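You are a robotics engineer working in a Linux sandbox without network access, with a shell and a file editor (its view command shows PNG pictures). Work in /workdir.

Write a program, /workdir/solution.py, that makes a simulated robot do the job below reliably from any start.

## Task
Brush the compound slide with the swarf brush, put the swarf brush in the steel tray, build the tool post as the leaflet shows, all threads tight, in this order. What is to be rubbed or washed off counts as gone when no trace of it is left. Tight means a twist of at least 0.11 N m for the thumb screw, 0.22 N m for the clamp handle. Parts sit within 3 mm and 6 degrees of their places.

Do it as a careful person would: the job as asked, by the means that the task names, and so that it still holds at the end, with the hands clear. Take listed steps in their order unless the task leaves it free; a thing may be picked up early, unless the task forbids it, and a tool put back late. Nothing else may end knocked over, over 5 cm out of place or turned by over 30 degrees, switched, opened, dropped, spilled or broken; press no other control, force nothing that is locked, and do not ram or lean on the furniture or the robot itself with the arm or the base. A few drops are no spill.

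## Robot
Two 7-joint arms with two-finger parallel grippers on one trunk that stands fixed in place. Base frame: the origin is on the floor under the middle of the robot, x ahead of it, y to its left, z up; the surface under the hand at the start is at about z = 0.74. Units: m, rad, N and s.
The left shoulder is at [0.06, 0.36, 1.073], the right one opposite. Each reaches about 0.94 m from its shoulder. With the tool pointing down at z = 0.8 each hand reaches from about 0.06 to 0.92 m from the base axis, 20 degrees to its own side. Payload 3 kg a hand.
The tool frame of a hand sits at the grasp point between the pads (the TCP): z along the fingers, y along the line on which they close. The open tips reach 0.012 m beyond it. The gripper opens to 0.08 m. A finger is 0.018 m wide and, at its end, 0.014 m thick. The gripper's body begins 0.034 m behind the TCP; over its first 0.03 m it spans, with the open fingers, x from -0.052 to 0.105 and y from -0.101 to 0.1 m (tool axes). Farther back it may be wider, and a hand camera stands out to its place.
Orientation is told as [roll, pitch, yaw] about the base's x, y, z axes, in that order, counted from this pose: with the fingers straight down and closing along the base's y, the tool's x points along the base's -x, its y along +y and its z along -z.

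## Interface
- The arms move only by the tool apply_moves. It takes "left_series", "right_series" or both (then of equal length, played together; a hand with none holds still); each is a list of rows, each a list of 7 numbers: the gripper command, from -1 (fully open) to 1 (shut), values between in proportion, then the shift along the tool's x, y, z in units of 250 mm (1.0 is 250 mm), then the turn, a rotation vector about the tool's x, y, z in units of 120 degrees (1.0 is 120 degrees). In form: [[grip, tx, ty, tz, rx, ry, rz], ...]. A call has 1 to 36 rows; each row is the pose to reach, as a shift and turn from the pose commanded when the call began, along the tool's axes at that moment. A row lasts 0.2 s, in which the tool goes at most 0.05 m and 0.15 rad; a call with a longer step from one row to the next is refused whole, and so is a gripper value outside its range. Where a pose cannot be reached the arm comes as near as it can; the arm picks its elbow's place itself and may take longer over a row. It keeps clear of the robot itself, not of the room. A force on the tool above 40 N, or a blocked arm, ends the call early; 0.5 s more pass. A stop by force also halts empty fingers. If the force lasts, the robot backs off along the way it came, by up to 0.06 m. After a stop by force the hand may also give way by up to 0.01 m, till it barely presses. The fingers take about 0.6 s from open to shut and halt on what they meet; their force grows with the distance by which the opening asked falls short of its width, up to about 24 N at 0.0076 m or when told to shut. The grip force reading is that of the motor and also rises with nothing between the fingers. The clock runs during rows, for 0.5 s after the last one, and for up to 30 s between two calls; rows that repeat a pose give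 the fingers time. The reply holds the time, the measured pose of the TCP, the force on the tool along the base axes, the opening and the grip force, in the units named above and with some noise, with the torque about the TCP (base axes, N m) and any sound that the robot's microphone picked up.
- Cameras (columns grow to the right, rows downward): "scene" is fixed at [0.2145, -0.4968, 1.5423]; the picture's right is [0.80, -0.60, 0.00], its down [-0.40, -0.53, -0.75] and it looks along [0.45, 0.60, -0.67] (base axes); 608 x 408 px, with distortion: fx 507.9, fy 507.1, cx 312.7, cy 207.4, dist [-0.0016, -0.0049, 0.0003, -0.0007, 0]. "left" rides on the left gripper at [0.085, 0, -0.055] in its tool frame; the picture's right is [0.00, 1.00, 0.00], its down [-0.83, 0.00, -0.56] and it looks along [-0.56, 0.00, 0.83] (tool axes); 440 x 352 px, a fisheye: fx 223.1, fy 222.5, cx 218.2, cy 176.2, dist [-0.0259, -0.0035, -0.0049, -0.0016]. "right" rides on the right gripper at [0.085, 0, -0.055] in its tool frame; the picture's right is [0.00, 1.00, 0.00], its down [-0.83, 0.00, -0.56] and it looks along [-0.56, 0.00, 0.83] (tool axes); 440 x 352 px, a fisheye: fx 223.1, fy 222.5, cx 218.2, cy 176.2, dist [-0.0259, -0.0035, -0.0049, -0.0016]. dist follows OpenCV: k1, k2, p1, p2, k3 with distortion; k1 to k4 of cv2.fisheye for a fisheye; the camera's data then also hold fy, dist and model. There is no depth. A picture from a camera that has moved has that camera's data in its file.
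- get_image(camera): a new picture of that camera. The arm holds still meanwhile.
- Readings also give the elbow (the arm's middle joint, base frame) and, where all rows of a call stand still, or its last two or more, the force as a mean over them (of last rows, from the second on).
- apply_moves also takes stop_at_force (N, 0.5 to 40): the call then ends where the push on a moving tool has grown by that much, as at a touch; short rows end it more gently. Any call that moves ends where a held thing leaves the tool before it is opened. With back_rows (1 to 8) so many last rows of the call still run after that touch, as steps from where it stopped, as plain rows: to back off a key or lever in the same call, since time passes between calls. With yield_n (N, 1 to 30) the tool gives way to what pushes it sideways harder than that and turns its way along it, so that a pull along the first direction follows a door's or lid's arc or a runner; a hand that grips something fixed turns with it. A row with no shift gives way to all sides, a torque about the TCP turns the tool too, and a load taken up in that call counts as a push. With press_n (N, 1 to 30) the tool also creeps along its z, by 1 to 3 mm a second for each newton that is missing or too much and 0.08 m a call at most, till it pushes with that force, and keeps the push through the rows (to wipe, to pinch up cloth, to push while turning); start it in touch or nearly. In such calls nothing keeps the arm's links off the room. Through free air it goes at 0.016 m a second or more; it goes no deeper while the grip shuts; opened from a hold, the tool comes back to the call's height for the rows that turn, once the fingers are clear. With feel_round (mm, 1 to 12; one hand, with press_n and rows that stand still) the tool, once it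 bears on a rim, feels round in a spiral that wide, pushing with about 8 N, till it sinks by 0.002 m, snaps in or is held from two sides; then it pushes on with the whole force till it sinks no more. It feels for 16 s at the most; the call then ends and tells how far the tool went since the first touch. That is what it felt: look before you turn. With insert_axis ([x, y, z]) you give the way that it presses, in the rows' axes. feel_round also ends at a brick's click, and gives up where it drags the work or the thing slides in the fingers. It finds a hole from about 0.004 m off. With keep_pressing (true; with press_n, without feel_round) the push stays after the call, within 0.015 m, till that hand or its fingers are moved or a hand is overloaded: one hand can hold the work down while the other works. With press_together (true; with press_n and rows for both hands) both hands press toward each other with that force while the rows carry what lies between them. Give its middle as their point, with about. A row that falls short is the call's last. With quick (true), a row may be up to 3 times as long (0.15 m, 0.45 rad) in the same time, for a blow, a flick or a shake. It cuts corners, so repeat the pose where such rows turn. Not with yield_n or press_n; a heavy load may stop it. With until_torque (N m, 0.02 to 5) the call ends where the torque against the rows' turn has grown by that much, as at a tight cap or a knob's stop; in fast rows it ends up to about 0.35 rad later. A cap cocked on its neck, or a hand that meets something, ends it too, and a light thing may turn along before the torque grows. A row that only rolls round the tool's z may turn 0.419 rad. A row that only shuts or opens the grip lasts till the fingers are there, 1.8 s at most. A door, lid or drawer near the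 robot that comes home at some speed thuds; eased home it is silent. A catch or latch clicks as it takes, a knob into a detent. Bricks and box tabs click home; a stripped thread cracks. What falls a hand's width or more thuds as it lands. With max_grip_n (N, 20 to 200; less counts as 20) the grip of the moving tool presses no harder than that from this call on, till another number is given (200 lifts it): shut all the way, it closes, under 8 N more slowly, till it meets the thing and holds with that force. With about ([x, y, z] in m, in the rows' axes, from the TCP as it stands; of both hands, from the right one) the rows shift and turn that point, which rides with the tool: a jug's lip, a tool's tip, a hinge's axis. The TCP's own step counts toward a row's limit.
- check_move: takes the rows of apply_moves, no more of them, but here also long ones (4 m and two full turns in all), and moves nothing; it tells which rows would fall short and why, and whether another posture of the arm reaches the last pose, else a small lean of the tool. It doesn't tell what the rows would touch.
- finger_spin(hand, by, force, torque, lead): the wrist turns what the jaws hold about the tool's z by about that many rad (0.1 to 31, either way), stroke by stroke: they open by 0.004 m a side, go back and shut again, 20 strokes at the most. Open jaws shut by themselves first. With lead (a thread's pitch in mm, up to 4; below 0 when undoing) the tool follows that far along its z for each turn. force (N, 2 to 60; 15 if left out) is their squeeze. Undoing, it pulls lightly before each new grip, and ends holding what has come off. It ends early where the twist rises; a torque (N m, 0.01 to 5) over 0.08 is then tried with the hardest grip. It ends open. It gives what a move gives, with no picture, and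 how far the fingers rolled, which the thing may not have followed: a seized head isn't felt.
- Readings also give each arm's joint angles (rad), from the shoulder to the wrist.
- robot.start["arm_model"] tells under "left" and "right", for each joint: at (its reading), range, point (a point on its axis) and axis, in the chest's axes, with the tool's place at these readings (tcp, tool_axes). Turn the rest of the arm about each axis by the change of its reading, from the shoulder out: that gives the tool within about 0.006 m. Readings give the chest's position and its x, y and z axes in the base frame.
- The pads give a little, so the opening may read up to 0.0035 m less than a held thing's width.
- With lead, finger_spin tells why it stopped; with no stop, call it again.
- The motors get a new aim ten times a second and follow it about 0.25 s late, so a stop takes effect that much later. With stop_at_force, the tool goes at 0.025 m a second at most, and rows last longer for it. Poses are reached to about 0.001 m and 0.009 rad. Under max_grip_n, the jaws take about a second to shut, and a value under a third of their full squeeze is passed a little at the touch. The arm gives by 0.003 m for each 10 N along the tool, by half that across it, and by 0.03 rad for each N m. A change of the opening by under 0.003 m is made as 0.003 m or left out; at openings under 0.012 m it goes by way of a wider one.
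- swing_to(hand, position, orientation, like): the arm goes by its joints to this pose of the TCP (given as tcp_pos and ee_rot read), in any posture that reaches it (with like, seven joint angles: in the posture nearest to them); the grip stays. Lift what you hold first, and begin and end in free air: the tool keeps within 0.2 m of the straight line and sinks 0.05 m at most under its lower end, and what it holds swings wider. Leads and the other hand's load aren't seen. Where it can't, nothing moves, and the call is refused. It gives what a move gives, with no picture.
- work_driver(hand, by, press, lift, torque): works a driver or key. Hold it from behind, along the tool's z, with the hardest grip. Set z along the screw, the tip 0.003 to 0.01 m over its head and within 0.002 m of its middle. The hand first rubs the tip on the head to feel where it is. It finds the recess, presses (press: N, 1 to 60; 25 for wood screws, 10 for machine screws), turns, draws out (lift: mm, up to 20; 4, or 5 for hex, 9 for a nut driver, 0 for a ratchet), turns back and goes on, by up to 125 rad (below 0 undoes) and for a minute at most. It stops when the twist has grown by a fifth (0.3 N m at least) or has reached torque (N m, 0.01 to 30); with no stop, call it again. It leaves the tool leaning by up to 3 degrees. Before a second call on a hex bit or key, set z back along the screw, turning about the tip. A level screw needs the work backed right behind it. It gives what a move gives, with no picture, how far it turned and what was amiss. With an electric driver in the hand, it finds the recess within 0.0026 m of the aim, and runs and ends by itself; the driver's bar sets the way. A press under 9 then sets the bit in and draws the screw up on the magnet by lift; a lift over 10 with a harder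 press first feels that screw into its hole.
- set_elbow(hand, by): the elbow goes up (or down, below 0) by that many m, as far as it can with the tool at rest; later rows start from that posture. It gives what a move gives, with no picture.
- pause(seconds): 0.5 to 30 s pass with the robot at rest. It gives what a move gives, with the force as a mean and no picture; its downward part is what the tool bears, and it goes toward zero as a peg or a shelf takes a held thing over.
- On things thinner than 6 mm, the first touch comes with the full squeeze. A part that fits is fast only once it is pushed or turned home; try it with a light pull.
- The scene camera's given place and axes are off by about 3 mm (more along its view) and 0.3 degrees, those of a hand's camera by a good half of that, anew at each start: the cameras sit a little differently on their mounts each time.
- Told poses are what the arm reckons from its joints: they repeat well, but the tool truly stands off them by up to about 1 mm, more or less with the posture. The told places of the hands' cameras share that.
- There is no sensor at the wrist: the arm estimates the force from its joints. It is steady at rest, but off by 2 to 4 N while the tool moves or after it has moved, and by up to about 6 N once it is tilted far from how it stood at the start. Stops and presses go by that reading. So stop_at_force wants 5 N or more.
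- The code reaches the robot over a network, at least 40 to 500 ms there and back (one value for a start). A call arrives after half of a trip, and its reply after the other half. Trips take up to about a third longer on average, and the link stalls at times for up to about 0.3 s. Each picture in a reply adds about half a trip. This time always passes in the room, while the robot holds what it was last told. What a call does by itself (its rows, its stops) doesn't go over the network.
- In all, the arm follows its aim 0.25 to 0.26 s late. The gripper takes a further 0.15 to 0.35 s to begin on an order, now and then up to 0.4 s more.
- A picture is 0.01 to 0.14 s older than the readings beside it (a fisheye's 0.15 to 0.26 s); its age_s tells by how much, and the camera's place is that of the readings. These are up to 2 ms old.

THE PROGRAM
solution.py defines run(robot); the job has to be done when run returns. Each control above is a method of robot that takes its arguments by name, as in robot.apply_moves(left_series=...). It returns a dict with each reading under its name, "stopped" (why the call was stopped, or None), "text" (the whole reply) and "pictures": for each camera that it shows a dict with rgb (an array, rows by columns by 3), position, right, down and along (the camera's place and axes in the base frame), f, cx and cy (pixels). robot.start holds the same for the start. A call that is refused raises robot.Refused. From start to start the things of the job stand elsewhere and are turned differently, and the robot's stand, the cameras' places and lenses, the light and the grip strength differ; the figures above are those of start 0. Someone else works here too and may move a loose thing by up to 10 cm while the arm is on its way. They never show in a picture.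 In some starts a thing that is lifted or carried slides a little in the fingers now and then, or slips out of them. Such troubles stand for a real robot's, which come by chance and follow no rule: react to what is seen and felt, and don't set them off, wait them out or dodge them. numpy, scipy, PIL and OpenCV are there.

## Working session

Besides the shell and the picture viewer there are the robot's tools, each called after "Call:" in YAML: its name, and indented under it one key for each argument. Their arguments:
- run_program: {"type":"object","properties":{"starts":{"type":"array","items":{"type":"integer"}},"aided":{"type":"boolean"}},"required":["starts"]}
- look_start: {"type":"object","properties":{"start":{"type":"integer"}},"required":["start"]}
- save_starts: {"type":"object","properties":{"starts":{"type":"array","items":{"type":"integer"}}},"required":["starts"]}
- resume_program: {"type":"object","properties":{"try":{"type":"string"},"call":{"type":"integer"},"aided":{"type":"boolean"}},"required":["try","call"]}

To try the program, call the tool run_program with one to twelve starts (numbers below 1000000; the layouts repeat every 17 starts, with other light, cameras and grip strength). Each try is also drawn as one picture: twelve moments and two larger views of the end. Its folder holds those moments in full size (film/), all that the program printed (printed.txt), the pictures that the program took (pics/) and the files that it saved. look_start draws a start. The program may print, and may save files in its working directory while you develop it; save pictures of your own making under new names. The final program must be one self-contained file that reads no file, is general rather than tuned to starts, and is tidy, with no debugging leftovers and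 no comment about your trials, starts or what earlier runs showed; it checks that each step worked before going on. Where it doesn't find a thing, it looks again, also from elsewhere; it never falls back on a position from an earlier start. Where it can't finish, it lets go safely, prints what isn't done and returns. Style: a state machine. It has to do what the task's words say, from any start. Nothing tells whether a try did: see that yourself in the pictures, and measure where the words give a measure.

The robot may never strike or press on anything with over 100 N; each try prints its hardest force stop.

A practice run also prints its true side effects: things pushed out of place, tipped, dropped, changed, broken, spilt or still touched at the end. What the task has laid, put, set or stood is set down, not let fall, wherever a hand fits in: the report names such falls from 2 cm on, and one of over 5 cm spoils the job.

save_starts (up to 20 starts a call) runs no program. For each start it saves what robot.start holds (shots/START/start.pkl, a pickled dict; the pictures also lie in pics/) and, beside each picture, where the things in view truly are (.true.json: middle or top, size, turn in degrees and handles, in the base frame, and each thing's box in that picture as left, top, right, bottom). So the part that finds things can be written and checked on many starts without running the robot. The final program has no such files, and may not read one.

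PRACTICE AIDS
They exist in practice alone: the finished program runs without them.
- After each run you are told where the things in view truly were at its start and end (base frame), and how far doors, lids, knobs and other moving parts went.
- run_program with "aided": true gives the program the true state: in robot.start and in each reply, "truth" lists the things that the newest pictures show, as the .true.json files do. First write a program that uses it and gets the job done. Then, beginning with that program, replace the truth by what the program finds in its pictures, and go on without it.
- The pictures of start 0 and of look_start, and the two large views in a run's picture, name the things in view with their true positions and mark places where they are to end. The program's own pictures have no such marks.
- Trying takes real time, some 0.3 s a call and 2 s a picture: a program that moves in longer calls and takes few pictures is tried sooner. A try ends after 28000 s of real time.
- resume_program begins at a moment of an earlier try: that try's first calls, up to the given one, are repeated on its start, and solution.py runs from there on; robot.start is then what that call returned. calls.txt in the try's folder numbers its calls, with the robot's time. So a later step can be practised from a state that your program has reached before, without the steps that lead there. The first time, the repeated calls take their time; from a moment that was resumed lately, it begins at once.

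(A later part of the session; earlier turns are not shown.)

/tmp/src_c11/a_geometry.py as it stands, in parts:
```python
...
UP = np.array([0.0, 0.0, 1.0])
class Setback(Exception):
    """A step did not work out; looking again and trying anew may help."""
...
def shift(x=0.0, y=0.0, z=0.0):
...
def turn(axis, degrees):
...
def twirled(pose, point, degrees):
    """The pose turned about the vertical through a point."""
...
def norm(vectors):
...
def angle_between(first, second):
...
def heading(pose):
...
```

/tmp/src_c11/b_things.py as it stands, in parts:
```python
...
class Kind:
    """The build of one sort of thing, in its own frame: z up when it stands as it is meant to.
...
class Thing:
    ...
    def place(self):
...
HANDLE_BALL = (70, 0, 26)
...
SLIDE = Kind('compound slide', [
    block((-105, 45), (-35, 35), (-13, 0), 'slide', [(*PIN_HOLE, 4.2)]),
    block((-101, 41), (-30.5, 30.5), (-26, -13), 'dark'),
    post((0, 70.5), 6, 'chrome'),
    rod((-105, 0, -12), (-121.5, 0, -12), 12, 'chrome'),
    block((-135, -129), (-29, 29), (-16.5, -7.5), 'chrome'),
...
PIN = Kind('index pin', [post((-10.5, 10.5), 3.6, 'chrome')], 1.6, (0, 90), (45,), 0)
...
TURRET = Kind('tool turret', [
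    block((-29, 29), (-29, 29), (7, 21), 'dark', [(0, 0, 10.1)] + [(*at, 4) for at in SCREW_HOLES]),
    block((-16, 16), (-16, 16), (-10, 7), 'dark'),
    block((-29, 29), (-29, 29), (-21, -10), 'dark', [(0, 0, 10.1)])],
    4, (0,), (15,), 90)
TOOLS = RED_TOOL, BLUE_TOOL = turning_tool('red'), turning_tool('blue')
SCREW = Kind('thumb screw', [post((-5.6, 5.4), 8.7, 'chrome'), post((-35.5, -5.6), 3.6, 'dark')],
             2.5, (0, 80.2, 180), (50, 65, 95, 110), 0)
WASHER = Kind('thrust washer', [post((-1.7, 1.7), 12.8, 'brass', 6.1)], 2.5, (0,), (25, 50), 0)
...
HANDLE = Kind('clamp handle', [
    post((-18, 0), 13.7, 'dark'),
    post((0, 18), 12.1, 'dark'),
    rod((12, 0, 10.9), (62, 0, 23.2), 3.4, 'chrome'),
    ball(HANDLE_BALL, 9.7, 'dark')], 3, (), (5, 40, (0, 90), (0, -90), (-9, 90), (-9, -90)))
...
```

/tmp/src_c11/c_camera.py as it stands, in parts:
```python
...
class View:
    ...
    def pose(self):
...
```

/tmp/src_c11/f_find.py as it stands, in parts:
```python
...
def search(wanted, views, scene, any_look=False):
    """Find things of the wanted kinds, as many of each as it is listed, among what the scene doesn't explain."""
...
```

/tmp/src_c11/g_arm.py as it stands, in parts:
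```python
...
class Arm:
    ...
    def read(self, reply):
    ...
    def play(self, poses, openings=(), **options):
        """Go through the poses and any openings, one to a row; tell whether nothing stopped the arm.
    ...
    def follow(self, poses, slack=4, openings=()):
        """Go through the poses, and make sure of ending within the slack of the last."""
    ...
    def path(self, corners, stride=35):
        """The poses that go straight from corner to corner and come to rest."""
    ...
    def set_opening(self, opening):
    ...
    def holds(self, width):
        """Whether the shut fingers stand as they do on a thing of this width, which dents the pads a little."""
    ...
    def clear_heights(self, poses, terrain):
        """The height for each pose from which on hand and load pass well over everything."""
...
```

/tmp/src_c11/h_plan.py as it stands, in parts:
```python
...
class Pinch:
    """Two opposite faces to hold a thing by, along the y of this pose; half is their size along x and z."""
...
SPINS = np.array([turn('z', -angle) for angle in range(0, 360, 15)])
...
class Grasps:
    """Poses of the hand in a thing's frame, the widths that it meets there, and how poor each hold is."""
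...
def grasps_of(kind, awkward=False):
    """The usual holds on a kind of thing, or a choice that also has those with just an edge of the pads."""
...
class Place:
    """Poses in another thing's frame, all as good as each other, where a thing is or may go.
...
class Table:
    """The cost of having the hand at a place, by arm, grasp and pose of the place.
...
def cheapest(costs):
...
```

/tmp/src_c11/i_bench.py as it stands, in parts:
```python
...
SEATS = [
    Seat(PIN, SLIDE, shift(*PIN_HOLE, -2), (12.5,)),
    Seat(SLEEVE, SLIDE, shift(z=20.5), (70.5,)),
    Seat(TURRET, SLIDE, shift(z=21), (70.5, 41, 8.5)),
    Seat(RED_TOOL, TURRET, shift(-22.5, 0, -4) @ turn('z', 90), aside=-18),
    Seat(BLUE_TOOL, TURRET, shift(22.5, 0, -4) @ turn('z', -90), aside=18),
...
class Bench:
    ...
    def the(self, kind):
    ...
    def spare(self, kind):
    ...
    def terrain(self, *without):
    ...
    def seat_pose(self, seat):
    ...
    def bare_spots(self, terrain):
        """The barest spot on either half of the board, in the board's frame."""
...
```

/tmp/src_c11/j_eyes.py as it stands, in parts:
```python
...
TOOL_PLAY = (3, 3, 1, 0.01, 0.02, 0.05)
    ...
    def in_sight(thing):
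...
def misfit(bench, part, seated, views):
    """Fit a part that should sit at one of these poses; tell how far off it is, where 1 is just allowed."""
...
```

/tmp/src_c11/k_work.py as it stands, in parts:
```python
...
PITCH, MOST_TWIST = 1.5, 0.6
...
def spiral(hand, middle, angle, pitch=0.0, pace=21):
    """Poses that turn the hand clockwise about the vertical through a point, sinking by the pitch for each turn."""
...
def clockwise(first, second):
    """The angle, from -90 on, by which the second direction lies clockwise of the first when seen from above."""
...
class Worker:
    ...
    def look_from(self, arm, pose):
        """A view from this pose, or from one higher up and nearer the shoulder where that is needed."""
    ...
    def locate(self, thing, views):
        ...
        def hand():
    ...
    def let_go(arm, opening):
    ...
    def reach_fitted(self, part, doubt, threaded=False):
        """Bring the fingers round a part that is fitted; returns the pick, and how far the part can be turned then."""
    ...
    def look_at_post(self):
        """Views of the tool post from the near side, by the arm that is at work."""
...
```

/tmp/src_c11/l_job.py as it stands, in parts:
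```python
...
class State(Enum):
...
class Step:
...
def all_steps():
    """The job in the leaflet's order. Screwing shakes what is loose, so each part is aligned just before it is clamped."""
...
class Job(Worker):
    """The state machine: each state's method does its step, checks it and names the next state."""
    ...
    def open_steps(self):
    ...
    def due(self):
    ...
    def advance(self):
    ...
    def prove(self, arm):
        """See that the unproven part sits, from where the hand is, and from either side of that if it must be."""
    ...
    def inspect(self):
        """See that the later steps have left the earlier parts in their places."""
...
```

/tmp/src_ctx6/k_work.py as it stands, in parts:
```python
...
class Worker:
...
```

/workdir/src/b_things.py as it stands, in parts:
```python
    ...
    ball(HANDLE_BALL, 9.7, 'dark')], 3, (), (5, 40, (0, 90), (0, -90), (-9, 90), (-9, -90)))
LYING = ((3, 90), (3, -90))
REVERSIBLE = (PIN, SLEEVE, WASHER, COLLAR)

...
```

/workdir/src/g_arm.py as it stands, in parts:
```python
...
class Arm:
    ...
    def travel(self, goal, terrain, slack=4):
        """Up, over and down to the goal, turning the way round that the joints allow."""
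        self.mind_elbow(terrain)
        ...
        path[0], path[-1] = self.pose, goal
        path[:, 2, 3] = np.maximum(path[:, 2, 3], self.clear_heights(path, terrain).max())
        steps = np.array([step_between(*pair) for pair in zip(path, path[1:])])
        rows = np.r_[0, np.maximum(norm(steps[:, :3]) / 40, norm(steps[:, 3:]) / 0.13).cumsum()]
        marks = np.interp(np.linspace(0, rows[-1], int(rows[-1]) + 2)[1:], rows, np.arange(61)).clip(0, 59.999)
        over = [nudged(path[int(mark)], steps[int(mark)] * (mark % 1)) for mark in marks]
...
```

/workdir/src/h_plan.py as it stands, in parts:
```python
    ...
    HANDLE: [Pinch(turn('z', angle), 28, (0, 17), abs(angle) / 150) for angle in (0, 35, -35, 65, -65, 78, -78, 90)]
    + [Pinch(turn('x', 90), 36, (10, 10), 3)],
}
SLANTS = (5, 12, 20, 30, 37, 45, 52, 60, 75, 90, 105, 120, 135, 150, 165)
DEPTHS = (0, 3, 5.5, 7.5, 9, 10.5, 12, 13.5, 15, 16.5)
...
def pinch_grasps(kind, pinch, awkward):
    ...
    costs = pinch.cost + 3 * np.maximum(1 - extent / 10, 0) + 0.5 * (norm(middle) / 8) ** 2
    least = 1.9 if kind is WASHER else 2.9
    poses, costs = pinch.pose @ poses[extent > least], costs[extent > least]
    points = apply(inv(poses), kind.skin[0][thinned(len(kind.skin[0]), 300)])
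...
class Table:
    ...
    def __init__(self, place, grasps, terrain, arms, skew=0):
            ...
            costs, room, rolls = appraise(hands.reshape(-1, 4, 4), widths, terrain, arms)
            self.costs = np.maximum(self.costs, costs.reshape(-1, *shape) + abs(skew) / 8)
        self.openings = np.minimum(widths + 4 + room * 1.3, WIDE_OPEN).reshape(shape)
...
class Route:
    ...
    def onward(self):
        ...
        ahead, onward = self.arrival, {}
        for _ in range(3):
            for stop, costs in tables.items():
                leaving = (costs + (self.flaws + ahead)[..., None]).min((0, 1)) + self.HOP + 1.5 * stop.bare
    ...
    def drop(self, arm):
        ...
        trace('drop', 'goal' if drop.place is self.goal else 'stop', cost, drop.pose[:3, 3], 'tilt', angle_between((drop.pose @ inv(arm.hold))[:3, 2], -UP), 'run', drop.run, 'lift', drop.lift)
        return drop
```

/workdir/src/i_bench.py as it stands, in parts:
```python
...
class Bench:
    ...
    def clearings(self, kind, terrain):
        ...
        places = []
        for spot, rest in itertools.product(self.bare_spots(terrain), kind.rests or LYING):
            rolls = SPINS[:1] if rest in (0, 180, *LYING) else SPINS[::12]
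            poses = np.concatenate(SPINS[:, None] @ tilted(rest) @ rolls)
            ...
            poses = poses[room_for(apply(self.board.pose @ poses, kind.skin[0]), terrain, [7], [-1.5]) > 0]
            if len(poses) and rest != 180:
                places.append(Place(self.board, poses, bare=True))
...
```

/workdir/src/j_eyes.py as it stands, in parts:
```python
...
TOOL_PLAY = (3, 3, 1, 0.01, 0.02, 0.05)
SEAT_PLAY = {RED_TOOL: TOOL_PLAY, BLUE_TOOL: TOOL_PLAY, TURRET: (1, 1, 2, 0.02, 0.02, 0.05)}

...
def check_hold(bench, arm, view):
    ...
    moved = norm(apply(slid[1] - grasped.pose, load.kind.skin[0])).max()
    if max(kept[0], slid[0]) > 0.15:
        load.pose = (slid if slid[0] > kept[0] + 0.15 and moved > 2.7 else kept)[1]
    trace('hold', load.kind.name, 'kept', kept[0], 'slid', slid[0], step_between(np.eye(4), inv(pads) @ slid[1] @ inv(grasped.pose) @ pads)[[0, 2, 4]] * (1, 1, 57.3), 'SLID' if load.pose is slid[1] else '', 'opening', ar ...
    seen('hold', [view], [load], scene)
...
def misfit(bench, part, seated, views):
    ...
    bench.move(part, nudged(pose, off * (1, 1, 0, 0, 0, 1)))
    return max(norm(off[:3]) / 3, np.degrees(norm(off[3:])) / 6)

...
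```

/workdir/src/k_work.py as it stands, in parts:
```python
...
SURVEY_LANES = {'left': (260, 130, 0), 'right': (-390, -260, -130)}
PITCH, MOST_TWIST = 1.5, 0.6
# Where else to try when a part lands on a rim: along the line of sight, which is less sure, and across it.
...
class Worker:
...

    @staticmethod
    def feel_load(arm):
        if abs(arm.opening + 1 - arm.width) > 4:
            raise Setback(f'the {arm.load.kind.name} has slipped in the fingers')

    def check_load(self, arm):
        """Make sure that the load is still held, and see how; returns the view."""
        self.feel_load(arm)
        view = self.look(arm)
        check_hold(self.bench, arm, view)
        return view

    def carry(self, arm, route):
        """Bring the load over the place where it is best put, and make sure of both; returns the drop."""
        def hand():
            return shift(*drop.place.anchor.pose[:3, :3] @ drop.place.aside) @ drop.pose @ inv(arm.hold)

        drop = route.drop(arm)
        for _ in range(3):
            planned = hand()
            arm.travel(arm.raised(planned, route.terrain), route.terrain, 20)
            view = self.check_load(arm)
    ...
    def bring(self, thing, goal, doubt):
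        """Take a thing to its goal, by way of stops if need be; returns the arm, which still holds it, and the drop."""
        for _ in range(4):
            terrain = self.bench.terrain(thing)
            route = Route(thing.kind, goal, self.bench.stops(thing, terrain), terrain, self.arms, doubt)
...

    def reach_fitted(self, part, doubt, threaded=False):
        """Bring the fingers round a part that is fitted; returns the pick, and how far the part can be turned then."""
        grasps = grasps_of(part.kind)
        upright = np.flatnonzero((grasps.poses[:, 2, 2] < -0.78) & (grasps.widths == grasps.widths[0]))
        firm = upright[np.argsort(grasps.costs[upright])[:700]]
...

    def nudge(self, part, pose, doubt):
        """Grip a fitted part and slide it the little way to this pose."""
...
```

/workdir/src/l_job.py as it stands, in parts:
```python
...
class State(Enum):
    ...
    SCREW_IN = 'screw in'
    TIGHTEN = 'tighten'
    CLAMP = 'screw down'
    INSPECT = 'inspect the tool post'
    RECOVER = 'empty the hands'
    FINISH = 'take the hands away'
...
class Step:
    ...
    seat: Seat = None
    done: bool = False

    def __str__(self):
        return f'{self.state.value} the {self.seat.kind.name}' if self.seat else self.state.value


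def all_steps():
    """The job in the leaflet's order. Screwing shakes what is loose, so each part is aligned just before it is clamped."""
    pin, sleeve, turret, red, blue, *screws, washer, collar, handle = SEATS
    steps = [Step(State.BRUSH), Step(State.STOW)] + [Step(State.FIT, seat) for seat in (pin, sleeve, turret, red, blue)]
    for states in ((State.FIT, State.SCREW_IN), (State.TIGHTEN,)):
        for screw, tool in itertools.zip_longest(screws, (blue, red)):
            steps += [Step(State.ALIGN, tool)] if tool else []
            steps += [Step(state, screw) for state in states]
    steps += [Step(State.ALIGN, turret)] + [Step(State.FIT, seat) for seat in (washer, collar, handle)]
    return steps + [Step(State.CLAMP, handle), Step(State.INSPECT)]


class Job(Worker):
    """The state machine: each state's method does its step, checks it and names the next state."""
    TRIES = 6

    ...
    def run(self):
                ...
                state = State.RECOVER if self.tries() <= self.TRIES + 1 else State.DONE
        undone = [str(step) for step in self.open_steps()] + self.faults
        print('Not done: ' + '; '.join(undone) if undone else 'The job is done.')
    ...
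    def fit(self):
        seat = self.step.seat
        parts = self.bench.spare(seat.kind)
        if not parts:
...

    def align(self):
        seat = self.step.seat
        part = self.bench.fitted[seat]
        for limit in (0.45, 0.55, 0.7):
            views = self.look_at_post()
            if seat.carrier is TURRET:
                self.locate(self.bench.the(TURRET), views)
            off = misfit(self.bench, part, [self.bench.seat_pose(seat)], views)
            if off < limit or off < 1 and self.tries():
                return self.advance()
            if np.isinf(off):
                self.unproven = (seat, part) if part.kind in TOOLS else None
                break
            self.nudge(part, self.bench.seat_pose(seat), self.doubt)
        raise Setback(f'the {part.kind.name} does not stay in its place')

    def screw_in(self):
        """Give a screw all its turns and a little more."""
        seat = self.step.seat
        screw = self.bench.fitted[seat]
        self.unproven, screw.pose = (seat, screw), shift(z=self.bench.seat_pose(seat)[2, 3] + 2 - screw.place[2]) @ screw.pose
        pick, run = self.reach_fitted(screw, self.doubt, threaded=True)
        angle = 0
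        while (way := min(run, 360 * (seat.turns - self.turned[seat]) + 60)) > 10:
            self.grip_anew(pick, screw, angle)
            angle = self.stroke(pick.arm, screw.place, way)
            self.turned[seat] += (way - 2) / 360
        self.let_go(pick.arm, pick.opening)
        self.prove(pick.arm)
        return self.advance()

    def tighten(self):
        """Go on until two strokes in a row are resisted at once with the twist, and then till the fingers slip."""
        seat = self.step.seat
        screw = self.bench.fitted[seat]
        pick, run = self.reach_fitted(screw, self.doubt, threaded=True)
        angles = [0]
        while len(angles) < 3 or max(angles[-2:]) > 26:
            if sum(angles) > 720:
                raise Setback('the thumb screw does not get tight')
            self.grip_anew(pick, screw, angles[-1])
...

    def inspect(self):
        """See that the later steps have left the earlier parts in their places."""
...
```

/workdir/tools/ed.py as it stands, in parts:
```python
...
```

```bash
cd /workdir; cat > /tmp/e12.py <<'EOF'
exec(open('tools/ed.py').read())
# ---- planner
sub('b','''LYING = ((3, 90), (3, -90))
''','''LEVER = Kind('lever of the clamp handle', HANDLE.shapes)
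LYING = ((3, 90), (3, -90))
''')
sub('h','''    + [Pinch(turn('x', 90), 36, (10, 10), 3)],
''','''    + [Pinch(turn('x', 90), 36, (10, 10), 3)],
    LEVER: [Pinch(shift(*HANDLE_BALL), 26, (3, 3))],
''')
sub('h','''    least = 1.9 if kind is WASHER else 2.9
''','''    least, firm = (1.9, 1.9) if kind is WASHER else (2.9, 6)
    costs += np.maximum(firm - extent, 0)
''')
sub('h','''costs.reshape(-1, *shape) + abs(skew) / 8)''','''costs.reshape(-1, *shape) + (abs(skew) / 12) ** 3)''')
sub('i','''        for spot, rest in itertools.product(self.bare_spots(terrain), kind.rests or LYING):
''','''        steady = {SCREW: SCREW.rests[1:2], HANDLE: LYING}.get(kind, kind.rests)
        for spot, rest in itertools.product(self.bare_spots(terrain), steady):
''')
sub('i','''rest in (0, 180, *LYING)''','''rest in (0, *LYING)''')
sub('i','''if len(poses) and rest != 180:''','''if len(poses):''')
# ---- travel
sub('g','''        """Up, over and down to the goal, turning the way round that the joints allow."""''',
'''        """Up, over and down to the goal, climbing no sooner than need be and turning the way that the joints allow."""''')
sub('g','''        path[:, 2, 3] = np.maximum(path[:, 2, 3], self.clear_heights(path, terrain).max())
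''','''        needed, gone = self.clear_heights(path, terrain), norm((path - self.pose)[:, :2, 3])
        climb = np.minimum((needed - np.maximum(gone - 25, 0)).max() + gone, needed.max())
        path[:, 2, 3] = np.maximum(path[:, 2, 3], climb)
''')
sub('g','''        rows = np.r_[0, np.maximum(norm(steps[:, :3]) / 40, norm(steps[:, 3:]) / 0.13).cumsum()]
''','''        stride = 22 if self.load else 40
        rows = np.r_[0, np.maximum(norm(steps[:, :3]) / stride, norm(steps[:, 3:]) / 0.13).cumsum()]
''')
# ---- eyes
sub('j','''SEAT_PLAY = {RED_TOOL: TOOL_PLAY, BLUE_TOOL: TOOL_PLAY, TURRET: (1, 1, 2, 0.02, 0.02, 0.05)}''',
'''SEAT_PLAY = {RED_TOOL: TOOL_PLAY, BLUE_TOOL: TOOL_PLAY, TURRET: (1, 1, 2, 0.02, 0.02, 0.05),
             HANDLE: (0.5, 0.5, 2, 0.02, 0.02, 0.15)}''')
sub('j','''    if max(kept[0], slid[0]) > 0.15:
''','''    if max(kept[0], slid[0]) > 0.15 and in_sight(load) > 7:
''')
sub('j','''    trace('hold', load.kind.name, 'kept',''','''    trace('hold', load.kind.name, 'points', in_sight(grasped), 'kept',''')
sub('j','''    return max(norm(off[:3]) / 3, np.degrees(norm(off[3:])) / 6)''',
'''    return max(norm(off[:3]) / 3, np.degrees(norm(off[3:5] if part.kind is HANDLE else off[3:])) / 6)''')
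# ---- worker
sub('k','''        for _ in range(3):
            planned = hand()''','''        for _ in range(4):
            planned = hand()''')
sub('k','''                break
            drop = route.drop(arm)
        return drop
''','''                return drop
            drop = route.drop(arm)
        raise Setback(f'the {arm.load.kind.name} does not keep still in the fingers')
''')
sub('k','''    def reach_fitted(self, part, doubt, threaded=False):''','''    def reach_fitted(self, part, doubt, threaded=False, by=None):''')
sub('k','''        grasps = grasps_of(part.kind)
        upright''','''        grasps = grasps_of(by or part.kind)
        upright''')
between('k','''    @staticmethod
    def grip_anew(''','''    @staticmethod
    def stroke(''','''    @staticmethod
    def grip_anew(pick, part, angle=0.0, snatch=0.0):
        """Take the opened fingers round a part to this angle from the pick, and shut them.

        With a snatch they shut while the hand is already turning on by that much, which bites harder than a steady grip.
        """
        arm, start = pick.arm, twirled(pick.hand, part.place, -angle)
        turned = clockwise(pick.hand[:3, 1], arm.pose[:3, 1]) - angle
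        back = [arm.aim @ arm.offset, *spiral(start, part.place, turned)[-2::-1], start]
        onward = spiral(start, part.place, snatch, pace=max(snatch / 6.5, 1))
        arm.follow(back + onward, 4, [pick.opening] * len(back) + [0])
        trace('grip', part.kind.name, arm.opening, arm.force)
        if not arm.holds(pick.width):
            raise Setback(f'the {part.kind.name} is not between the fingers as meant')

''')
sub('k','''    def nudge(self, part, pose, doubt):''','''    @staticmethod
    def push_lever(pick, handle, angle):
        """Push the handle's ball on by the angle with one finger; returns the twist (N m) that this took.

        The force readings hold only while the arm rests, so the push is told from how they change as the fingers open.
        """
        arm = pick.arm
        arm.set_opening(pick.width)
        free = arm.play(spiral(arm.aim @ arm.offset, handle.place, angle, PITCH, 1.5), stop_at_force=LEVER_FORCE)
        pushing = arm.force
        arm.set_opening(pick.opening)
        lever = (arm.pose[:3, 3] - handle.place) / 1000
        trace('lever', free, clockwise(pick.hand[:3, 1], arm.pose[:3, 1]), 'twist', np.cross(lever, pushing - arm.force)[2], pushing, arm.force)
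        return np.cross(lever, pushing - arm.force)[2] if free else norm(lever[:2]) * (LEVER_FORCE - 4)

    def nudge(self, part, pose, doubt):''')
sub('k','''PITCH, MOST_TWIST = 1.5, 0.6''','''PITCH, MOST_TWIST, LEVER_FORCE = 1.5, 0.6, 9''')
# ---- job
sub('l','''    TIGHTEN = 'tighten'
    CLAMP = 'screw down'
''','''    TIGHTEN = 'tighten'
    RUN_DOWN = 'screw down'
    CLAMP = 'pull tight'
''')
sub('l','''    done: bool = False

    def __str__''','''    done: bool = False
    rounds: int = 0

    def __str__''')
between('l','''def all_steps():''','''class Job(Worker):''','''def all_steps():
    """The job in the leaflet's order. Screwing shakes what is loose, so parts are aligned as they get clamped."""
    pin, sleeve, turret, red, blue, *screws, washer, collar, handle = SEATS
    steps = [(State.BRUSH,), (State.STOW,)] + [(State.FIT, seat) for seat in (pin, sleeve, turret, red, blue)]
    for screw, tool in itertools.zip_longest(screws, (blue, red)):
        align = [(State.ALIGN, tool)] if tool else []
        steps += align + [(State.FIT, screw), (State.SCREW_IN, screw)] + align
    steps += [(State.TIGHTEN, screw) for screw in screws] + [(State.ALIGN, turret)]
    steps += [(State.FIT, seat) for seat in (washer, collar, handle)]
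    return [Step(*step) for step in steps + [(State.RUN_DOWN, handle), (State.CLAMP, handle), (State.INSPECT,)]]


''')
sub('l','''    TRIES = 6''','''    TRIES = 8''')
sub('l','''        undone = [str(step) for step in self.open_steps()] + self.faults''','''        undone = dict.fromkeys([str(step) for step in self.open_steps()] + self.faults)''')
between('l','''    def align(self):''','''    def inspect(self):''','''    def align(self):
        """See that a part lies well within its place; if not, ease off any screw that clamps it and slide it there."""
        step, seat = self.step, self.step.seat
        part, views = self.bench.fitted[seat], self.look_at_post()
        if seat.carrier is TURRET:
            self.locate(self.bench.the(TURRET), views)
        clamping = [other for other in self.steps
                    if other.state is State.SCREW_IN and other.done and other.seat.pose[0, 3] == seat.pose[0, 3]]
        off = misfit(self.bench, part, [self.bench.seat_pose(seat)], views)
        if off < min(0.45 + 0.1 * (step.rounds + len(clamping)), 1):
            return self.advance()
        step.rounds += 1
        if np.isinf(off) or step.rounds % 8 == 0:
            self.unproven = (seat, part) if part.kind in TOOLS and not clamping else None
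            raise Setback(f'the {part.kind.name} does not stay in its place')
        for other in clamping:
            other.done = False
            self.wind(other.seat, other.seat.turns - 0.35)
        self.nudge(part, self.bench.seat_pose(seat), self.doubt)
        return self.due()

    def wind(self, seat, turns):
        """Turn a screw in or out till it has had so many turns; returns the arm."""
        screw = self.bench.fitted[seat]
        pick, run = self.reach_fitted(screw, self.doubt, threaded=True)
        while abs(way := np.clip(360 * (turns - self.turned[seat]), -run, run)) > 10:
            self.grip_anew(pick, screw, max(-way, 0))
            self.stroke(pick.arm, screw.place, way)
            self.turned[seat] += (way - 2) / 360
        self.turned[seat] = min(self.turned[seat], seat.turns)
        self.let_go(pick.arm, pick.opening)
        return pick.arm

    def screw_in(self):
        """Give a screw all its turns and a little more."""
        seat = self.step.seat
        screw = self.bench.fitted[seat]
        self.unproven, screw.pose = (seat, screw), shift(z=self.bench.seat_pose(seat)[2, 3] + 2 - screw.place[2]) @ screw.pose
        self.prove(self.wind(seat, seat.turns + 1 / 6))
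        return self.advance()

    def tighten(self):
        """Snatch a screw round, in bouts, until a stroke after one is resisted at once with the twist."""
        seat = self.step.seat
        screw = self.bench.fitted[seat]
        pick, run = self.reach_fitted(screw, self.doubt, threaded=True)
        for _ in range(3):
            for snatch in [min(run, 90)] * 6 + [0]:
                self.grip_anew(pick, screw, snatch=snatch)
            if self.stroke(pick.arm, screw.place, run, seat.twist) < 26:
                break
        else:
            self.faults.append(str(self.step))
        self.let_go(pick.arm, pick.opening)
        self.locate(self.bench.the(TURRET), [self.look_from(pick.arm, pick.arm.pose)])
        return self.advance()

    def count_turn(self, pick):
        """Let go of the handle and see how far it has come round with the hand; returns that angle."""
        seat, handle = self.unproven
        before = handle.pose
        handle.pose = before @ turn('z', -clockwise(pick.hand[:3, 1], pick.arm.pose[:3, 1]))
        self.let_go(pick.arm, pick.opening)
        self.prove(pick.arm)
        angle = clockwise(before[:3, 0], handle.pose[:3, 0])
        self.turned[seat] += angle / 360
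        trace('turned', angle, 'past', 360 * (self.turned[seat] - seat.turns))
        return angle

    def run_down(self):
        """Turn the handle by its hub until it has had its turns or no longer follows the fingers."""
        seat = self.step.seat
        handle = self.bench.fitted[seat]
        self.unproven = seat, handle
        while (left := 360 * (seat.turns - self.turned[seat]) + 25) > 15:
            pick, run = self.reach_fitted(handle, self.doubt, threaded=True)
            self.grip_anew(pick, handle)
            self.stroke(pick.arm, handle.place, min(run, left), pace=12)
            if self.count_turn(pick) < 10:
                break
        return self.advance()

    def clamp(self):
        """Push the lever on, a little at a time, until that takes half as much again as the twist."""
        seat, twist = self.step.seat, 0
        handle = self.bench.fitted[seat]
        self.unproven = seat, handle
        for _ in range(8):
            pick, run = self.reach_fitted(handle, self.doubt, threaded=True, by=LEVER)
            tight = any(self.push_lever(pick, handle, 7.5) > 1.5 * seat.twist for _ in range(int(run / 7.5)))
            if self.count_turn(pick) < 10 or tight:
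                return self.advance()
        raise Setback('the clamp handle does not get tight')

''')
sub('l','''        seat, twist = self.step.seat, 0
''','''        seat = self.step.seat
''')
EOF
python3 /tmp/e12.py && python3 tools/build.py && cat > /tmp/lev.py <<'EOF'
exec(open('/workdir/tools/dev.py').read())
TRACE=False
for L in (0,2,3,6,9,11):
    b,arms=bench_of(L)
    for seat in SEATS:
        th=b.spare(seat.kind)[0]; b.fitted[seat]=th; th.pose=b.seat_pose(seat)
    g=grasps_of(LEVER); T=b.terrain(th); print(L,th.place)
    up=(g.poses[:,2,2]<-0.78); G=Grasps(g.poses[up],g.widths[up],g.costs[up])
    t=Table(Place(th,SPINS,threaded=True),G,T,arms); c=t.costs+G.costs[:,None]; out=[]
    for k in range(0,24,2):
        cc,i=cheapest(c[...,k]); out.append(f'{cc:.1f}:{t.runs[i+(k,)]*15}@{angle_between(G.poses[i[1]][:3,2],-UP):.0f}z{G.poses[i[1]][2,3]:.0f}')
    print(len(G.poses),' '.join(out))
EOF
export OMP_NUM_THREADS=1 OPENBLAS_NUM_THREADS=1; python3 /tmp/lev.py
```

```text
2522 lines
0 [770.16 135.39 858.97]
154 2.1:180@5z29 1.5:180@12z29 1.5:180@12z29 1.5:180@12z29 1.9:180@12z29 2.1:150@5z29 1.9:180@20z29 1.4:180@0z29 1.4:180@5z29 1.5:180@12z29 2.0:180@12z29 2.1:135@30z29
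2 [770.95  84.49 858.99]
154 2.5:120@20z29 1.7:180@12z29 1.6:180@20z29 1.6:180@20z29 1.9:180@12z29 2.0:150@12z29 2.0:180@20z29 1.4:180@5z29 1.5:180@12z29 1.6:180@20z29 2.1:180@20z29 2.2:150@20z29
3 [770.05 -15.45 858.97]
154 2.6:165@20z29 2.8:135@20z29 2.4:180@20z29 2.3:180@20z26 2.3:180@20z26 1.8:180@12z29 1.8:150@0z29 2.1:120@0z29 1.8:135@12z29 2.1:105@12z29 2.0:180@20z29 2.1:180@20z29
6 [833.95 131.85 859.  ]
154 3.8:135@30z29 3.4:90@30z29 4.1:60@30z29 5.6:45@30z29 inf:0@0z26 2.7:165@5z29 2.3:120@30z29 2.7:90@30z29 3.3:60@30z29 4.7:45@5z29 inf:15@0z26 3.6:165@30z29
9 [770.08  35.11 858.97]
154 2.3:120@20z29 1.8:180@20z29 1.6:180@20z29 1.7:180@20z29 2.0:180@20z26 2.4:165@20z26 2.0:135@12z29 1.5:180@12z29 1.7:180@20z26 1.7:180@20z26 1.9:180@20z29 2.1:150@20z29
11 [769.72 -14.79 858.96]
154 2.5:165@20z29 2.7:135@20z29 2.4:180@20z29 2.3:180@20z26 2.3:180@20z26 1.8:180@12z29 1.8:150@0z29 2.1:120@0z29 1.8:135@12z29 2.1:105@12z29 2.0:180@20z29 2.1:180@20z29
```

```bash
cd /workdir; python3 - <<'EOF'
exec(open('tools/ed.py').read())
sub('h',"LEVER: [Pinch(shift(*HANDLE_BALL), 26, (3, 3))],","LEVER: [Pinch(shift(*HANDLE_BALL) @ turn('z', angle), 26, (3, 3), abs(angle) / 15) for angle in (0, 15, -15, 28, -28)],")
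EOF
sed -i 's/for L in (0,2,3,6,9,11)/for L in (6,)/; s/range(0,24,2)/range(24)/' /tmp/lev.py; export OMP_NUM_THREADS=1 OPENBLAS_NUM_THREADS=1; python3 /tmp/lev.py; sed 's/-0.78/-0.45/' /tmp/lev.py > /tmp/lev2.py; python3 /tmp/lev2.py; python3 - <<'EOF'
exec(open('/workdir/tools/dev.py').read())
for L in range(17):
    b,arms=bench_of(L); print(L,b.leaflet.place.round(),round(heading(b.leaflet.pose)),b.the(SLIDE).place.round(),round(heading(b.the(SLIDE).pose)))
EOF
```

```text
6 [833.95 131.85 859.  ]
770 3.8:135@30z29 3.9:120@30z29 3.4:90@30z29 3.7:75@30z29 4.1:60@30z29 4.4:90@30z29 4.4:120@20z26 4.6:105@20z26 4.8:150@12z29 3.9:120@12z29 2.7:165@5z29 2.5:135@30z29 2.3:120@30z29 2.4:105@30z29 2.7:90@30z29 2.9:75@30z29 3.3:60@30z29 3.9:45@30z29 4.6:105@20z26 4.6:90@20z29 4.1:105@30z29 4.1:135@37z30 3.6:165@30z29 3.7:75@30z29
6 [833.95 131.85 859.  ]
1155 3.8:135@30z29 3.9:120@30z29 3.4:90@30z29 3.7:75@30z29 4.0:60@45z28 4.4:90@30z29 4.4:120@20z26 4.6:105@20z26 4.8:150@12z29 3.9:120@12z29 2.7:165@5z29 2.5:135@30z29 2.3:120@30z29 2.4:105@30z29 2.7:90@30z29 2.9:75@30z29 3.3:60@30z29 3.9:45@30z29 4.6:105@20z26 4.6:90@20z29 4.1:105@30z29 4.1:135@37z30 3.6:165@30z29 3.7:75@30z29
0 [917.  59. 740.] 3 [770. 135. 781.] 90
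1 [927. 175. 740.] -4 [771. 135. 781.] 90
2 [951.  14. 740.] -5 [771.  85. 781.] 90
3 [949.  -9. 740.] 1 [770. -15. 781.] 90
4 [923. 191. 740.] -1 [770. 135. 781.] 90
5 [950. 170. 740.] -6 [770. 135. 781.] 90
6 [921. 131. 740.] -1 [834. 132. 781.] 35
7 [959.  43. 740.] 6 [771. 135. 781.] 90
8 [949.  65. 740.] 1 [771. 135. 781.] 90
9 [916.  -1. 740.] -3 [770.  35. 781.] 90
10 [942. 188. 740.] 6 [770. 135. 781.] 90
11 [940. -53. 740.] 7 [770. -15. 781.] 90
12 [929.  64. 740.] 4 [770.  35. 781.] 90
13 [946.  -3. 740.] 8 [770.  84. 781.] 90
14 [939.  24. 740.] -6 [770. 134. 781.] 90
15 [940. 153. 740.] -8 [770.  85. 781.] 90
16 [947.  84. 740.] -1 [770. 135. 781.] 90
```

```bash
cd /workdir; python3 - <<'EOF'
exec(open('tools/ed.py').read())
sub('l','''            tight = any(self.push_lever(pick, handle, 7.5) > 1.5 * seat.twist for _ in range(int(run / 7.5)))
            if self.count_turn(pick) < 10 or tight:
''','''            tight = any(self.push_lever(pick, handle, 7) > 1.5 * seat.twist for _ in range(min(run, 45) // 7))
            self.count_turn(pick)
            if tight:
''')
EOF
cat > tools/x_tight.py <<'EOF'
def _ty(t):
    import re
    m = re.search(r'yaw \S+/(\S+)', _true(t)); return float(m[1]) if m and m[1] != 'None' else np.nan
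_Y0 = {}
def _wrap(name):
    old = getattr(Job, name)
    def new(self):
        seat = self.step.seat; nxt = old(self)
        if seat.twist and _D['truth']:
            s, t = self.bench.fitted[seat], self.bench.the(seat.carrier); i = SEATS.index(seat) - 5; rel = _ty(s) - _ty(t)
            if name == 'fit': _Y0[i] = rel + 360 * self.turned[seat]
            trace('REL', i, name, 'past', (_Y0.get(i, np.nan) - rel + 180) % 360 - 180, 'carrier', _ty(t))
        return nxt
    setattr(Job, name, new)
for _n in ('fit', 'screw_in', 'tighten', 'run_down', 'clamp'): _wrap(_n)
EOF
export OMP_NUM_THREADS=1 OPENBLAS_NUM_THREADS=1; cat tools/mc.py | head -60; (time python3 tools/plan.py 0,2,3,4,5,7,13,14) > /tmp/plan_after.txt 2>&1; sort -V /tmp/plan_after.txt | cut -c1-420
```

```text
"""Monte Carlo of dropped parts: can they be picked?"""
exec(open('/workdir/tools/dev.py').read())
TRACE=False
nod=lambda *s: np.zeros(s)
rng=np.random.default_rng(int(sys.argv[1])); t0=time.time()
while time.time()-t0<float(sys.argv[2]):
    L=int(rng.integers(17)); b,arms=bench_of(L); k=int(rng.integers(len(SEATS)))
    b.the(BRUSH).pose=b.the(TRAY).pose@shift(z=11)
    for seat in SEATS[:k]:
        th=b.spare(seat.kind)[0]; b.fitted[seat]=th; th.pose=b.seat_pose(seat)
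    seat=SEATS[k]; th=b.spare(seat.kind)[0]; T=b.terrain(th); a,z=th.place.copy(),b.seat_pose(seat)[:3,3]
    rests={PIN:(90,),SLEEVE:(90,),SCREW:(80.2,),HANDLE:LYING,COLLAR:(0,0,90),RED_TOOL:(0,(0,90),(0,180),(0,-90)),BLUE_TOOL:(0,(0,90),(0,180),(0,-90)),TURRET:(0,0,90,180)}.get(th.kind,(0,))
    for _ in range(200):
        rest=rests[rng.integers(len(rests))]
        p=a+(z-a)*rng.uniform()+rng.normal(0,25,3); P=shift(p[0],p[1],0)@turn('z',rng.uniform(0,360))@tilted(rest)
        pts=apply(P,th.kind.skin[0]); h=T.height(pts)
        if np.ptp(h)<0.5: break
    else: continue
    th.pose=shift(z=h.max()-pts[:,2].min())@P; s=''; p0=point_in(inv(b.board.pose),th.place).round().astype(int).tolist(); hd=heading(P); goal=b.goal(seat); t1=time.time()
    try:
        for hop in range(4):
            T=b.terrain(th); R=Route(th.kind,goal,b.stops(th,T),T,arms,nod)
            p=R.pick(th); arm,G,hand,w=p.arm,inv(p.hold),p.hand,p.width; arm.load=th; arm.hold=inv(G); arm.width=w; arm.square=True
            c=appraise(hand[None],np.array([w]),T,[arm])[0][0,0]; s+=f"{arm.side[0]}{angle_between(hand[:3,2],-UP):.0f}w{w:.0f}({c:.0f})"
            d=R.drop(arm); th.pose=d.pose; arm.load=None
            s+=(f'^{d.lift}' if d.lift else '')+(' OK' if d.place is goal else '>S>' if d.place.catches else '>F>')
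            if d.place is goal: break
    except Setback as e: s+=' FAIL '+str(e)[:8]
    print(f'L{L}',th.kind.name,rest,p0,f'{hd:.0f}',s,f'{time.time()-t1:.0f}s',flush=True)

L0 69s bru:l12/18 bru:l1/0 pin:l0/0(0,3) sle:r30/30 tur:l5/5 red:r12/12 blu:l2/0 scr:l10/11w12>F>l28/52[90@0,2] scr:l42/11(4,0)w12AWK4.9>F>l28/52[90@0,2] scr:l11/5>F>l28/52[90@0,2] scr:r14/37[90@0,2] was:l4/0 col:l20/20 han:r27/30[180@0,1]
L2 53s bru:l12/18 bru:l1/0 pin:l60/30(3,0)AWK5.2>F>l0/0(0,3) sle:l0/0 tur:l0/0 red:r5/5 blu:l12/12 scr:l21/60[90@0,2] scr:r20/60[90@5,2] scr:r11/37[90@0,2] scr:r8/37[90@0,2] was:l8/5 col:l5/5 han:r17/20[180@5,1]
L3 72s bru:l21/10 bru:l2/0 pin:r0/0(0,4) sle:r12/12 tur:l12/12 red:r5/5 blu:l12/12 scr:r26/25(4,0)>F>r20/60[90@0,2] scr:r21/60[75@20,2] scr:r29/52AWK0.2[90@30,2] scr:l33/11w12>F>l20/60[90@0,2] was:r3/0 col:r30/30(2,4) han:r4/0[180@0,1]
L4 73s bru:l6/25 bru:l1/0 pin:l0/0(0,3) sle:r30/30 tur:l0/0 red:r12/12 blu:l1/0 scr:l28/52[90@0,2] scr:r13/11w12>F>l28/52[90@0,2] scr:r28/45[90@0,2] scr:l17/37[90@0,2] was:l4/0 col:r20/20AWK0.8>S>l12/12 han:r27/30[180@0,1]
L5 66s bru:l13/18 bru:l6/5 pin:r20/20>S>l0/0(0,3) sle:l30/30 tur:l5/5 red:r12/12 blu:l0/0 scr:r20/60[90@0,2] scr:l20/10w12>F>l28/52[90@0,2] scr:r65/45(4,1)AWK0.2[90@0,2] scr:r21/60[90@0,2] was:l2/0 col:l0/0 han:r26/30[180@0,1]
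L7 83s bru:l12/18 bru:l1/0 pin:l5/5 sle:r30/30 tur:l0/0 red:r12/12 blu:l1/0 scr:l28/52[90@0,2] scr:l28/52[90@0,2] scr:l21/10w12>F>l28/52[90@0,2] scr:l19/11w12>F>l20/60[90@0,2] was:l3/0 col:l12/12 han:r12/3>F>l30/60[180@0,1]
L13 77s bru:l13/18 bru:l1/0 pin:l0/0(0,3) sle:r30/30 tur:l6/12 red:r12/12 blu:l12/12 scr:l21/60[90@0,2] scr:r28/52[75@5,2] scr:r16/11w12>F>r28/52[90@0,2] scr:r25/25AWK1.6>F>r28/52[90@0,2] was:l7/5 col:r20/20 han:r43/52[180@0,1]
L14 69s bru:l13/18 bru:l1/0 pin:l0/0(0,3) sle:r30/30 tur:l0/0 red:r12/12 blu:l0/0 scr:r27/11w12>F>l28/52[90@0,2] scr:l11/10>F>l28/52[90@0,2] scr:l15/45[90@0,2] scr:l50/30(5,0)AWK4.1[90@0,2] was:l3/0 col:r30/60>S>l12/12 han:r26/30[180@0,1]
real	5m0.246s
sys	0m47.352s
user	8m24.989s
{'swarf brush': 803, 'index pin': 576, 'centre sleeve': 1139, 'tool turret': 294, 'red tool': 672, 'blue tool': 672, 'thumb screw': 747, 'thrust washer': 126, 'spacing collar': 857, 'clamp handle': 4050, 'lever of the clamp handle': 1306} 6.071672201156616
```

```bash
cd /workdir; python3 - <<'EOF'
exec(open('tools/ed.py').read())
sub('h',"    least, firm = (1.9, 1.9) if kind is WASHER else (2.9, 6)\n","    least, firm = {WASHER: (1.9, 2), PIN: (2.9, 3)}.get(kind, (2.9, 6))\n")
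EOF
python3 tools/lint.py; python3 tools/build.py - 0 tools/x_tight.py
```

```text
undefined names set()
unknown attrs {'apply_moves', 'get_image', 'swing_to', 'Refused', 'uniform'}
unused {'recover', 'survey', 'run_down', 'inspect', 'clamp', 'finish', 'secure', '_', 'tighten', 'torque', 'stow', 'orient', 'screw_in', '__str__'}
long lines [137, 131]
2538 lines
```

Call:
run_program:
  starts: [65,74,43,44]
  aided: true

```text
start 65: the program ran to its end; ended at 2369 s after 1033 calls; force stops 0; side effects: none; picture: runs/036_start65/film.png
truly, at the start (base frame, m): swarf brush middle [0.66, 0.3, 0.768], turned -90.0 degrees; compound slide middle [0.77, 0.074, 0.803], turned -90.0 degrees; post tray top [0.745, 0.437, 0.759], turned -90.0 degrees; index pin middle [0.607, 0.148, 0.765], turned -80.0 degrees; centre sleeve middle [0.783, -0.242, 0.776], turned -121.0 degrees; tool turret middle [0.764, 0.255, 0.776], turned -60.0 degrees; blue turning tool middle [0.783, 0.347, 0.768], turned -90.0 degrees; red turning tool middle [0.782, -0.085, 0.768], turned 90.0 degrees; thrust washer middle [0.66, -0.143, 0.764], turned -90.0 degrees; spacing collar middle [0.672, -0.263, 0.752], turned -1.0 degrees; thumb screw middle [0.868, 0.364, 0.762], turned -123.0 degrees; thumb screw middle [0.603, 0.074, 0.758], turned 147.0 degrees; thumb screw middle [0.855, 0.198, 0.762], turned 12.0 degrees; thumb screw middle [0.681, -0.006, 0.762], turned -105.0 degrees; clamp handle middle [0.8, -0.16, 0.781], turned 0.0 degrees; green brush bristles middle [0.66, 0.199, 0.769], turned to 0.6 degrees (shut 0.0, open 50.0)
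truly, at the end (base frame, m): swarf brush middle [0.717, 0.437, 0.766], turned -1.0 degrees; compound slide middle [0.77, 0.075, 0.803], turned -90.0 degrees; post tray top [0.745, 0.437, 0.759], turned -90.0 degrees; tool turret middle [0.77, 0.136, 0.802], turned -91.0 degrees; blue turning tool middle [0.774, 0.158, 0.798], turned -91.0 degrees; red turning tool middle [0.768, 0.113, 0.798], turned 90.0 degrees; spacing collar middle [0.771, 0.135, 0.834], turned 53.0 degrees; thumb screw middle [0.747, 0.114, 0.825], turned -128.0 degrees; thumb screw middle [0.792, 0.113, 0.825], turned 121.0 degrees; thumb screw middle [0.748, 0.159, 0.825], turned 149.0 degrees; clamp handle middle [0.796, 0.156, 0.868], turned 39.0 degrees; steel tray middle [0.745, 0.437, 0.764], turned -90.0 degrees
truly, parts that move: green brush bristles turns from 0 (shut) to 50 (open) degrees: 0.6 at the start, -19.1 to 0.6 on the way, 0.5 at the end
fit: the thumb screw does not keep still in the fingers
tighten: a move was refused: row 2 steps farther than a row can; nothing moved
The job is done.

start 74: the program ran to its end; ended at 3840 s after 1644 calls; force stops 0; side effects: none; picture: runs/036_start74/film.png
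truly, at the start (base frame, m): swarf brush middle [0.66, 0.301, 0.768], turned -90.0 degrees; compound slide middle [0.785, 0.098, 0.803], turned -145.0 degrees; post tray top [0.745, 0.437, 0.759], turned -90.0 degrees; index pin middle [0.881, -0.05, 0.765], turned -95.0 degrees; centre sleeve middle [0.634, -0.258, 0.761], turned 60.0 degrees; tool turret middle [0.849, 0.268, 0.776], turned 169.0 degrees; blue turning tool middle [0.783, 0.347, 0.768], turned -90.0 degrees; red turning tool middle [0.782, -0.085, 0.768], turned 90.0 degrees; thrust washer middle [0.66, -0.143, 0.764], turned -90.0 degrees; spacing collar middle [0.587, 0.055, 0.752], turned 90.0 degrees; thumb screw middle [0.558, 0.098, 0.747], turned 10.0 degrees; thumb screw middle [0.699, -0.075, 0.762], turned 40.0 degrees; thumb screw middle [0.695, -0.191, 0.762], turned -157.0 degrees; thumb screw middle [0.594, 0.272, 0.755], turned 179.0 degrees; clamp handle middle [0.8, -0.16, 0.781], turned 0.0 degrees
truly, at the end (base frame, m): swarf brush middle [0.717, 0.436, 0.766], turned -1.0 degrees; compound slide middle [0.783, 0.098, 0.803], turned -145.0 degrees; post tray top [0.745, 0.437, 0.759], turned -90.0 degrees; tool turret middle [0.833, 0.132, 0.802], turned 124.0 degrees; blue turning tool middle [0.852, 0.142, 0.798], turned -146.0 degrees; red turning tool middle [0.812, 0.121, 0.798], turned 32.0 degrees; thrust washer middle [0.833, 0.132, 0.825], turned 84.0 degrees; spacing collar middle [0.833, 0.132, 0.834], turned 48.0 degrees; thumb screw middle [0.801, 0.138, 0.825], turned -32.0 degrees; thumb screw middle [0.839, 0.163, 0.825], turned 18.0 degrees; thumb screw middle [0.827, 0.1, 0.825], turned 123.0 degrees; thumb screw middle [0.864, 0.126, 0.825], turned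 -174.0 degrees; clamp handle middle [0.899, 0.156, 0.765], turned 104.0 degrees; steel tray middle [0.745, 0.437, 0.764], turned -90.0 degrees
truly, parts that move: green brush bristles turns from 0 (shut) to 50 (open) degrees: 0.6 at the start, -21.9 to 0.6 on the way, 0.5 at the end
fit: the thumb screw is no longer where it was
fit: the tool turret is no longer where it was
fit: the left arm was held up: stopped in row 6 (left hand): the held thing left the tool; the commanded pose is now the measured one
fit: the thrust washer does not find its way in
fit: the thrust washer does not find its way in
fit: the thrust washer is not between the fingers as meant
fit: the left arm was held up: stopped in row 7 (left hand): the held thing left the tool; the commanded pose is now the measured one
fit: the left arm was held up: stopped in row 7 (left hand): the held thing left the tool; the commanded pose is now the measured one
fit: the left arm was held up: stopped in row 2 (left hand): the held thing left the tool; the commanded pose is now the measured one
fit: no way is found to take the clamp handle
fit: no clamp handle is found
fit: no way is found to take the clamp handle
fit: no way is found to take the clamp handle
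fit: no way is found to take the clamp handle
fit: no way is found to take the clamp handle
fit: no way is found to take the clamp handle
Not done: fit the clamp handle; screw down the clamp handle; pull tight the clamp handle; inspect the tool post

start 43: the program ran to its end; ended at 2459 s after 934 calls; force stops 0; side effects: none; picture: runs/036_start43/film.png
truly, at the start (base frame, m): swarf brush middle [0.66, 0.2, 0.768], turned -90.0 degrees; compound slide middle [0.77, -0.026, 0.803], turned -90.0 degrees; post tray top [0.745, 0.337, 0.759], turned -90.0 degrees; index pin middle [0.843, -0.322, 0.765], turned 153.0 degrees; centre sleeve middle [0.875, -0.291, 0.776], turned 111.0 degrees; tool turret middle [0.775, 0.16, 0.776], turned -90.0 degrees; blue turning tool middle [0.783, 0.247, 0.768], turned -90.0 degrees; red turning tool middle [0.782, -0.185, 0.768], turned 90.0 degrees; thrust washer middle [0.66, -0.243, 0.764], turned -90.0 degrees; spacing collar middle [0.759, -0.357, 0.753], turned -125.0 degrees; thumb screw middle [0.573, 0.012, 0.747], turned 169.0 degrees; thumb screw middle [0.625, -0.155, 0.762], turned -156.0 degrees; thumb screw middle [0.679, -0.177, 0.762], turned -165.0 degrees; thumb screw middle [0.839, 0.143, 0.762], turned -56.0 degrees; clamp handle middle [0.8, -0.26, 0.781], turned 0.0 degrees
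truly, at the end (base frame, m): swarf brush middle [0.718, 0.337, 0.766], turned 1.0 degrees; compound slide middle [0.77, -0.027, 0.803], turned -90.0 degrees; post tray top [0.746, 0.336, 0.759], turned -90.0 degrees; tool turret middle [0.769, 0.034, 0.802], turned -90.0 degrees; blue turning tool middle [0.772, 0.057, 0.798], turned -90.0 degrees; red turning tool middle [0.767, 0.01, 0.798], turned 89.0 degrees; spacing collar middle [0.77, 0.034, 0.834], turned 66.0 degrees; thumb screw middle [0.792, 0.012, 0.825], turned -135.0 degrees; thumb screw middle [0.747, 0.057, 0.825], turned 124.0 degrees; thumb screw middle [0.747, 0.012, 0.825], turned -123.0 degrees; clamp handle middle [0.801, 0.045, 0.868], turned 20.0 degrees; steel tray middle [0.746, 0.336, 0.764], turned -90.0 degrees
truly, parts that move: green brush bristles turns from 0 (shut) to 50 (open) degrees: 0.6 at the start, -16.6 to 0.6 on the way, 0.5 at the end
fit: the thrust washer does not go down to its place
The job is done.

start 44: the program ran to its end; ended at 2043 s after 877 calls; force stops 0; side effects: none; picture: runs/036_start44/film.png
truly, at the start (base frame, m): swarf brush middle [0.66, 0.3, 0.768], turned -90.0 degrees; compound slide middle [0.77, 0.074, 0.803], turned -90.0 degrees; post tray top [0.745, 0.437, 0.759], turned -90.0 degrees; index pin middle [0.62, 0.201, 0.765], turned -140.0 degrees; centre sleeve middle [0.792, -0.241, 0.776], turned 86.0 degrees; tool turret middle [0.845, 0.282, 0.776], turned 5.0 degrees; blue turning tool middle [0.783, 0.347, 0.768], turned -90.0 degrees; red turning tool middle [0.782, -0.085, 0.768], turned 90.0 degrees; thrust washer middle [0.66, -0.143, 0.764], turned -90.0 degrees; spacing collar middle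 [0.62, -0.037, 0.762], turned 103.0 degrees; thumb screw middle [0.836, 0.003, 0.762], turned -8.0 degrees; thumb screw middle [0.749, -0.053, 0.762], turned 149.0 degrees; thumb screw middle [0.727, 0.275, 0.762], turned 95.0 degrees; thumb screw middle [0.717, -0.143, 0.762], turned 131.0 degrees; clamp handle middle [0.8, -0.16, 0.781], turned 0.0 degrees
truly, at the end (base frame, m): swarf brush middle [0.716, 0.436, 0.766], turned 0.0 degrees; compound slide middle [0.77, 0.074, 0.803], turned -90.0 degrees; post tray top [0.745, 0.437, 0.759], turned -90.0 degrees; tool turret middle [0.769, 0.134, 0.802], turned 3.0 degrees; blue turning tool middle [0.771, 0.157, 0.798], turned -88.0 degrees; red turning tool middle [0.768, 0.111, 0.798], turned 92.0 degrees; spacing collar middle [0.77, 0.134, 0.834], turned 125.0 degrees; thumb screw middle [0.748, 0.111, 0.825], turned 178.0 degrees; thumb screw middle [0.793, 0.113, 0.825], turned 112.0 degrees; thumb screw middle [0.746, 0.156, 0.825], turned 90.0 degrees; thumb screw middle [0.791, 0.158, 0.825], turned -113.0 degrees; clamp handle middle [0.801, 0.146, 0.868], turned 21.0 degrees; steel tray middle [0.745, 0.437, 0.764], turned -90.0 degrees
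truly, parts that move: green brush bristles turns from 0 (shut) to 50 (open) degrees: 0.6 at the start, -18.6 to 0.6 on the way, 0.5 at the end
fit: the thumb screw is no longer where it was
The job is done.
```

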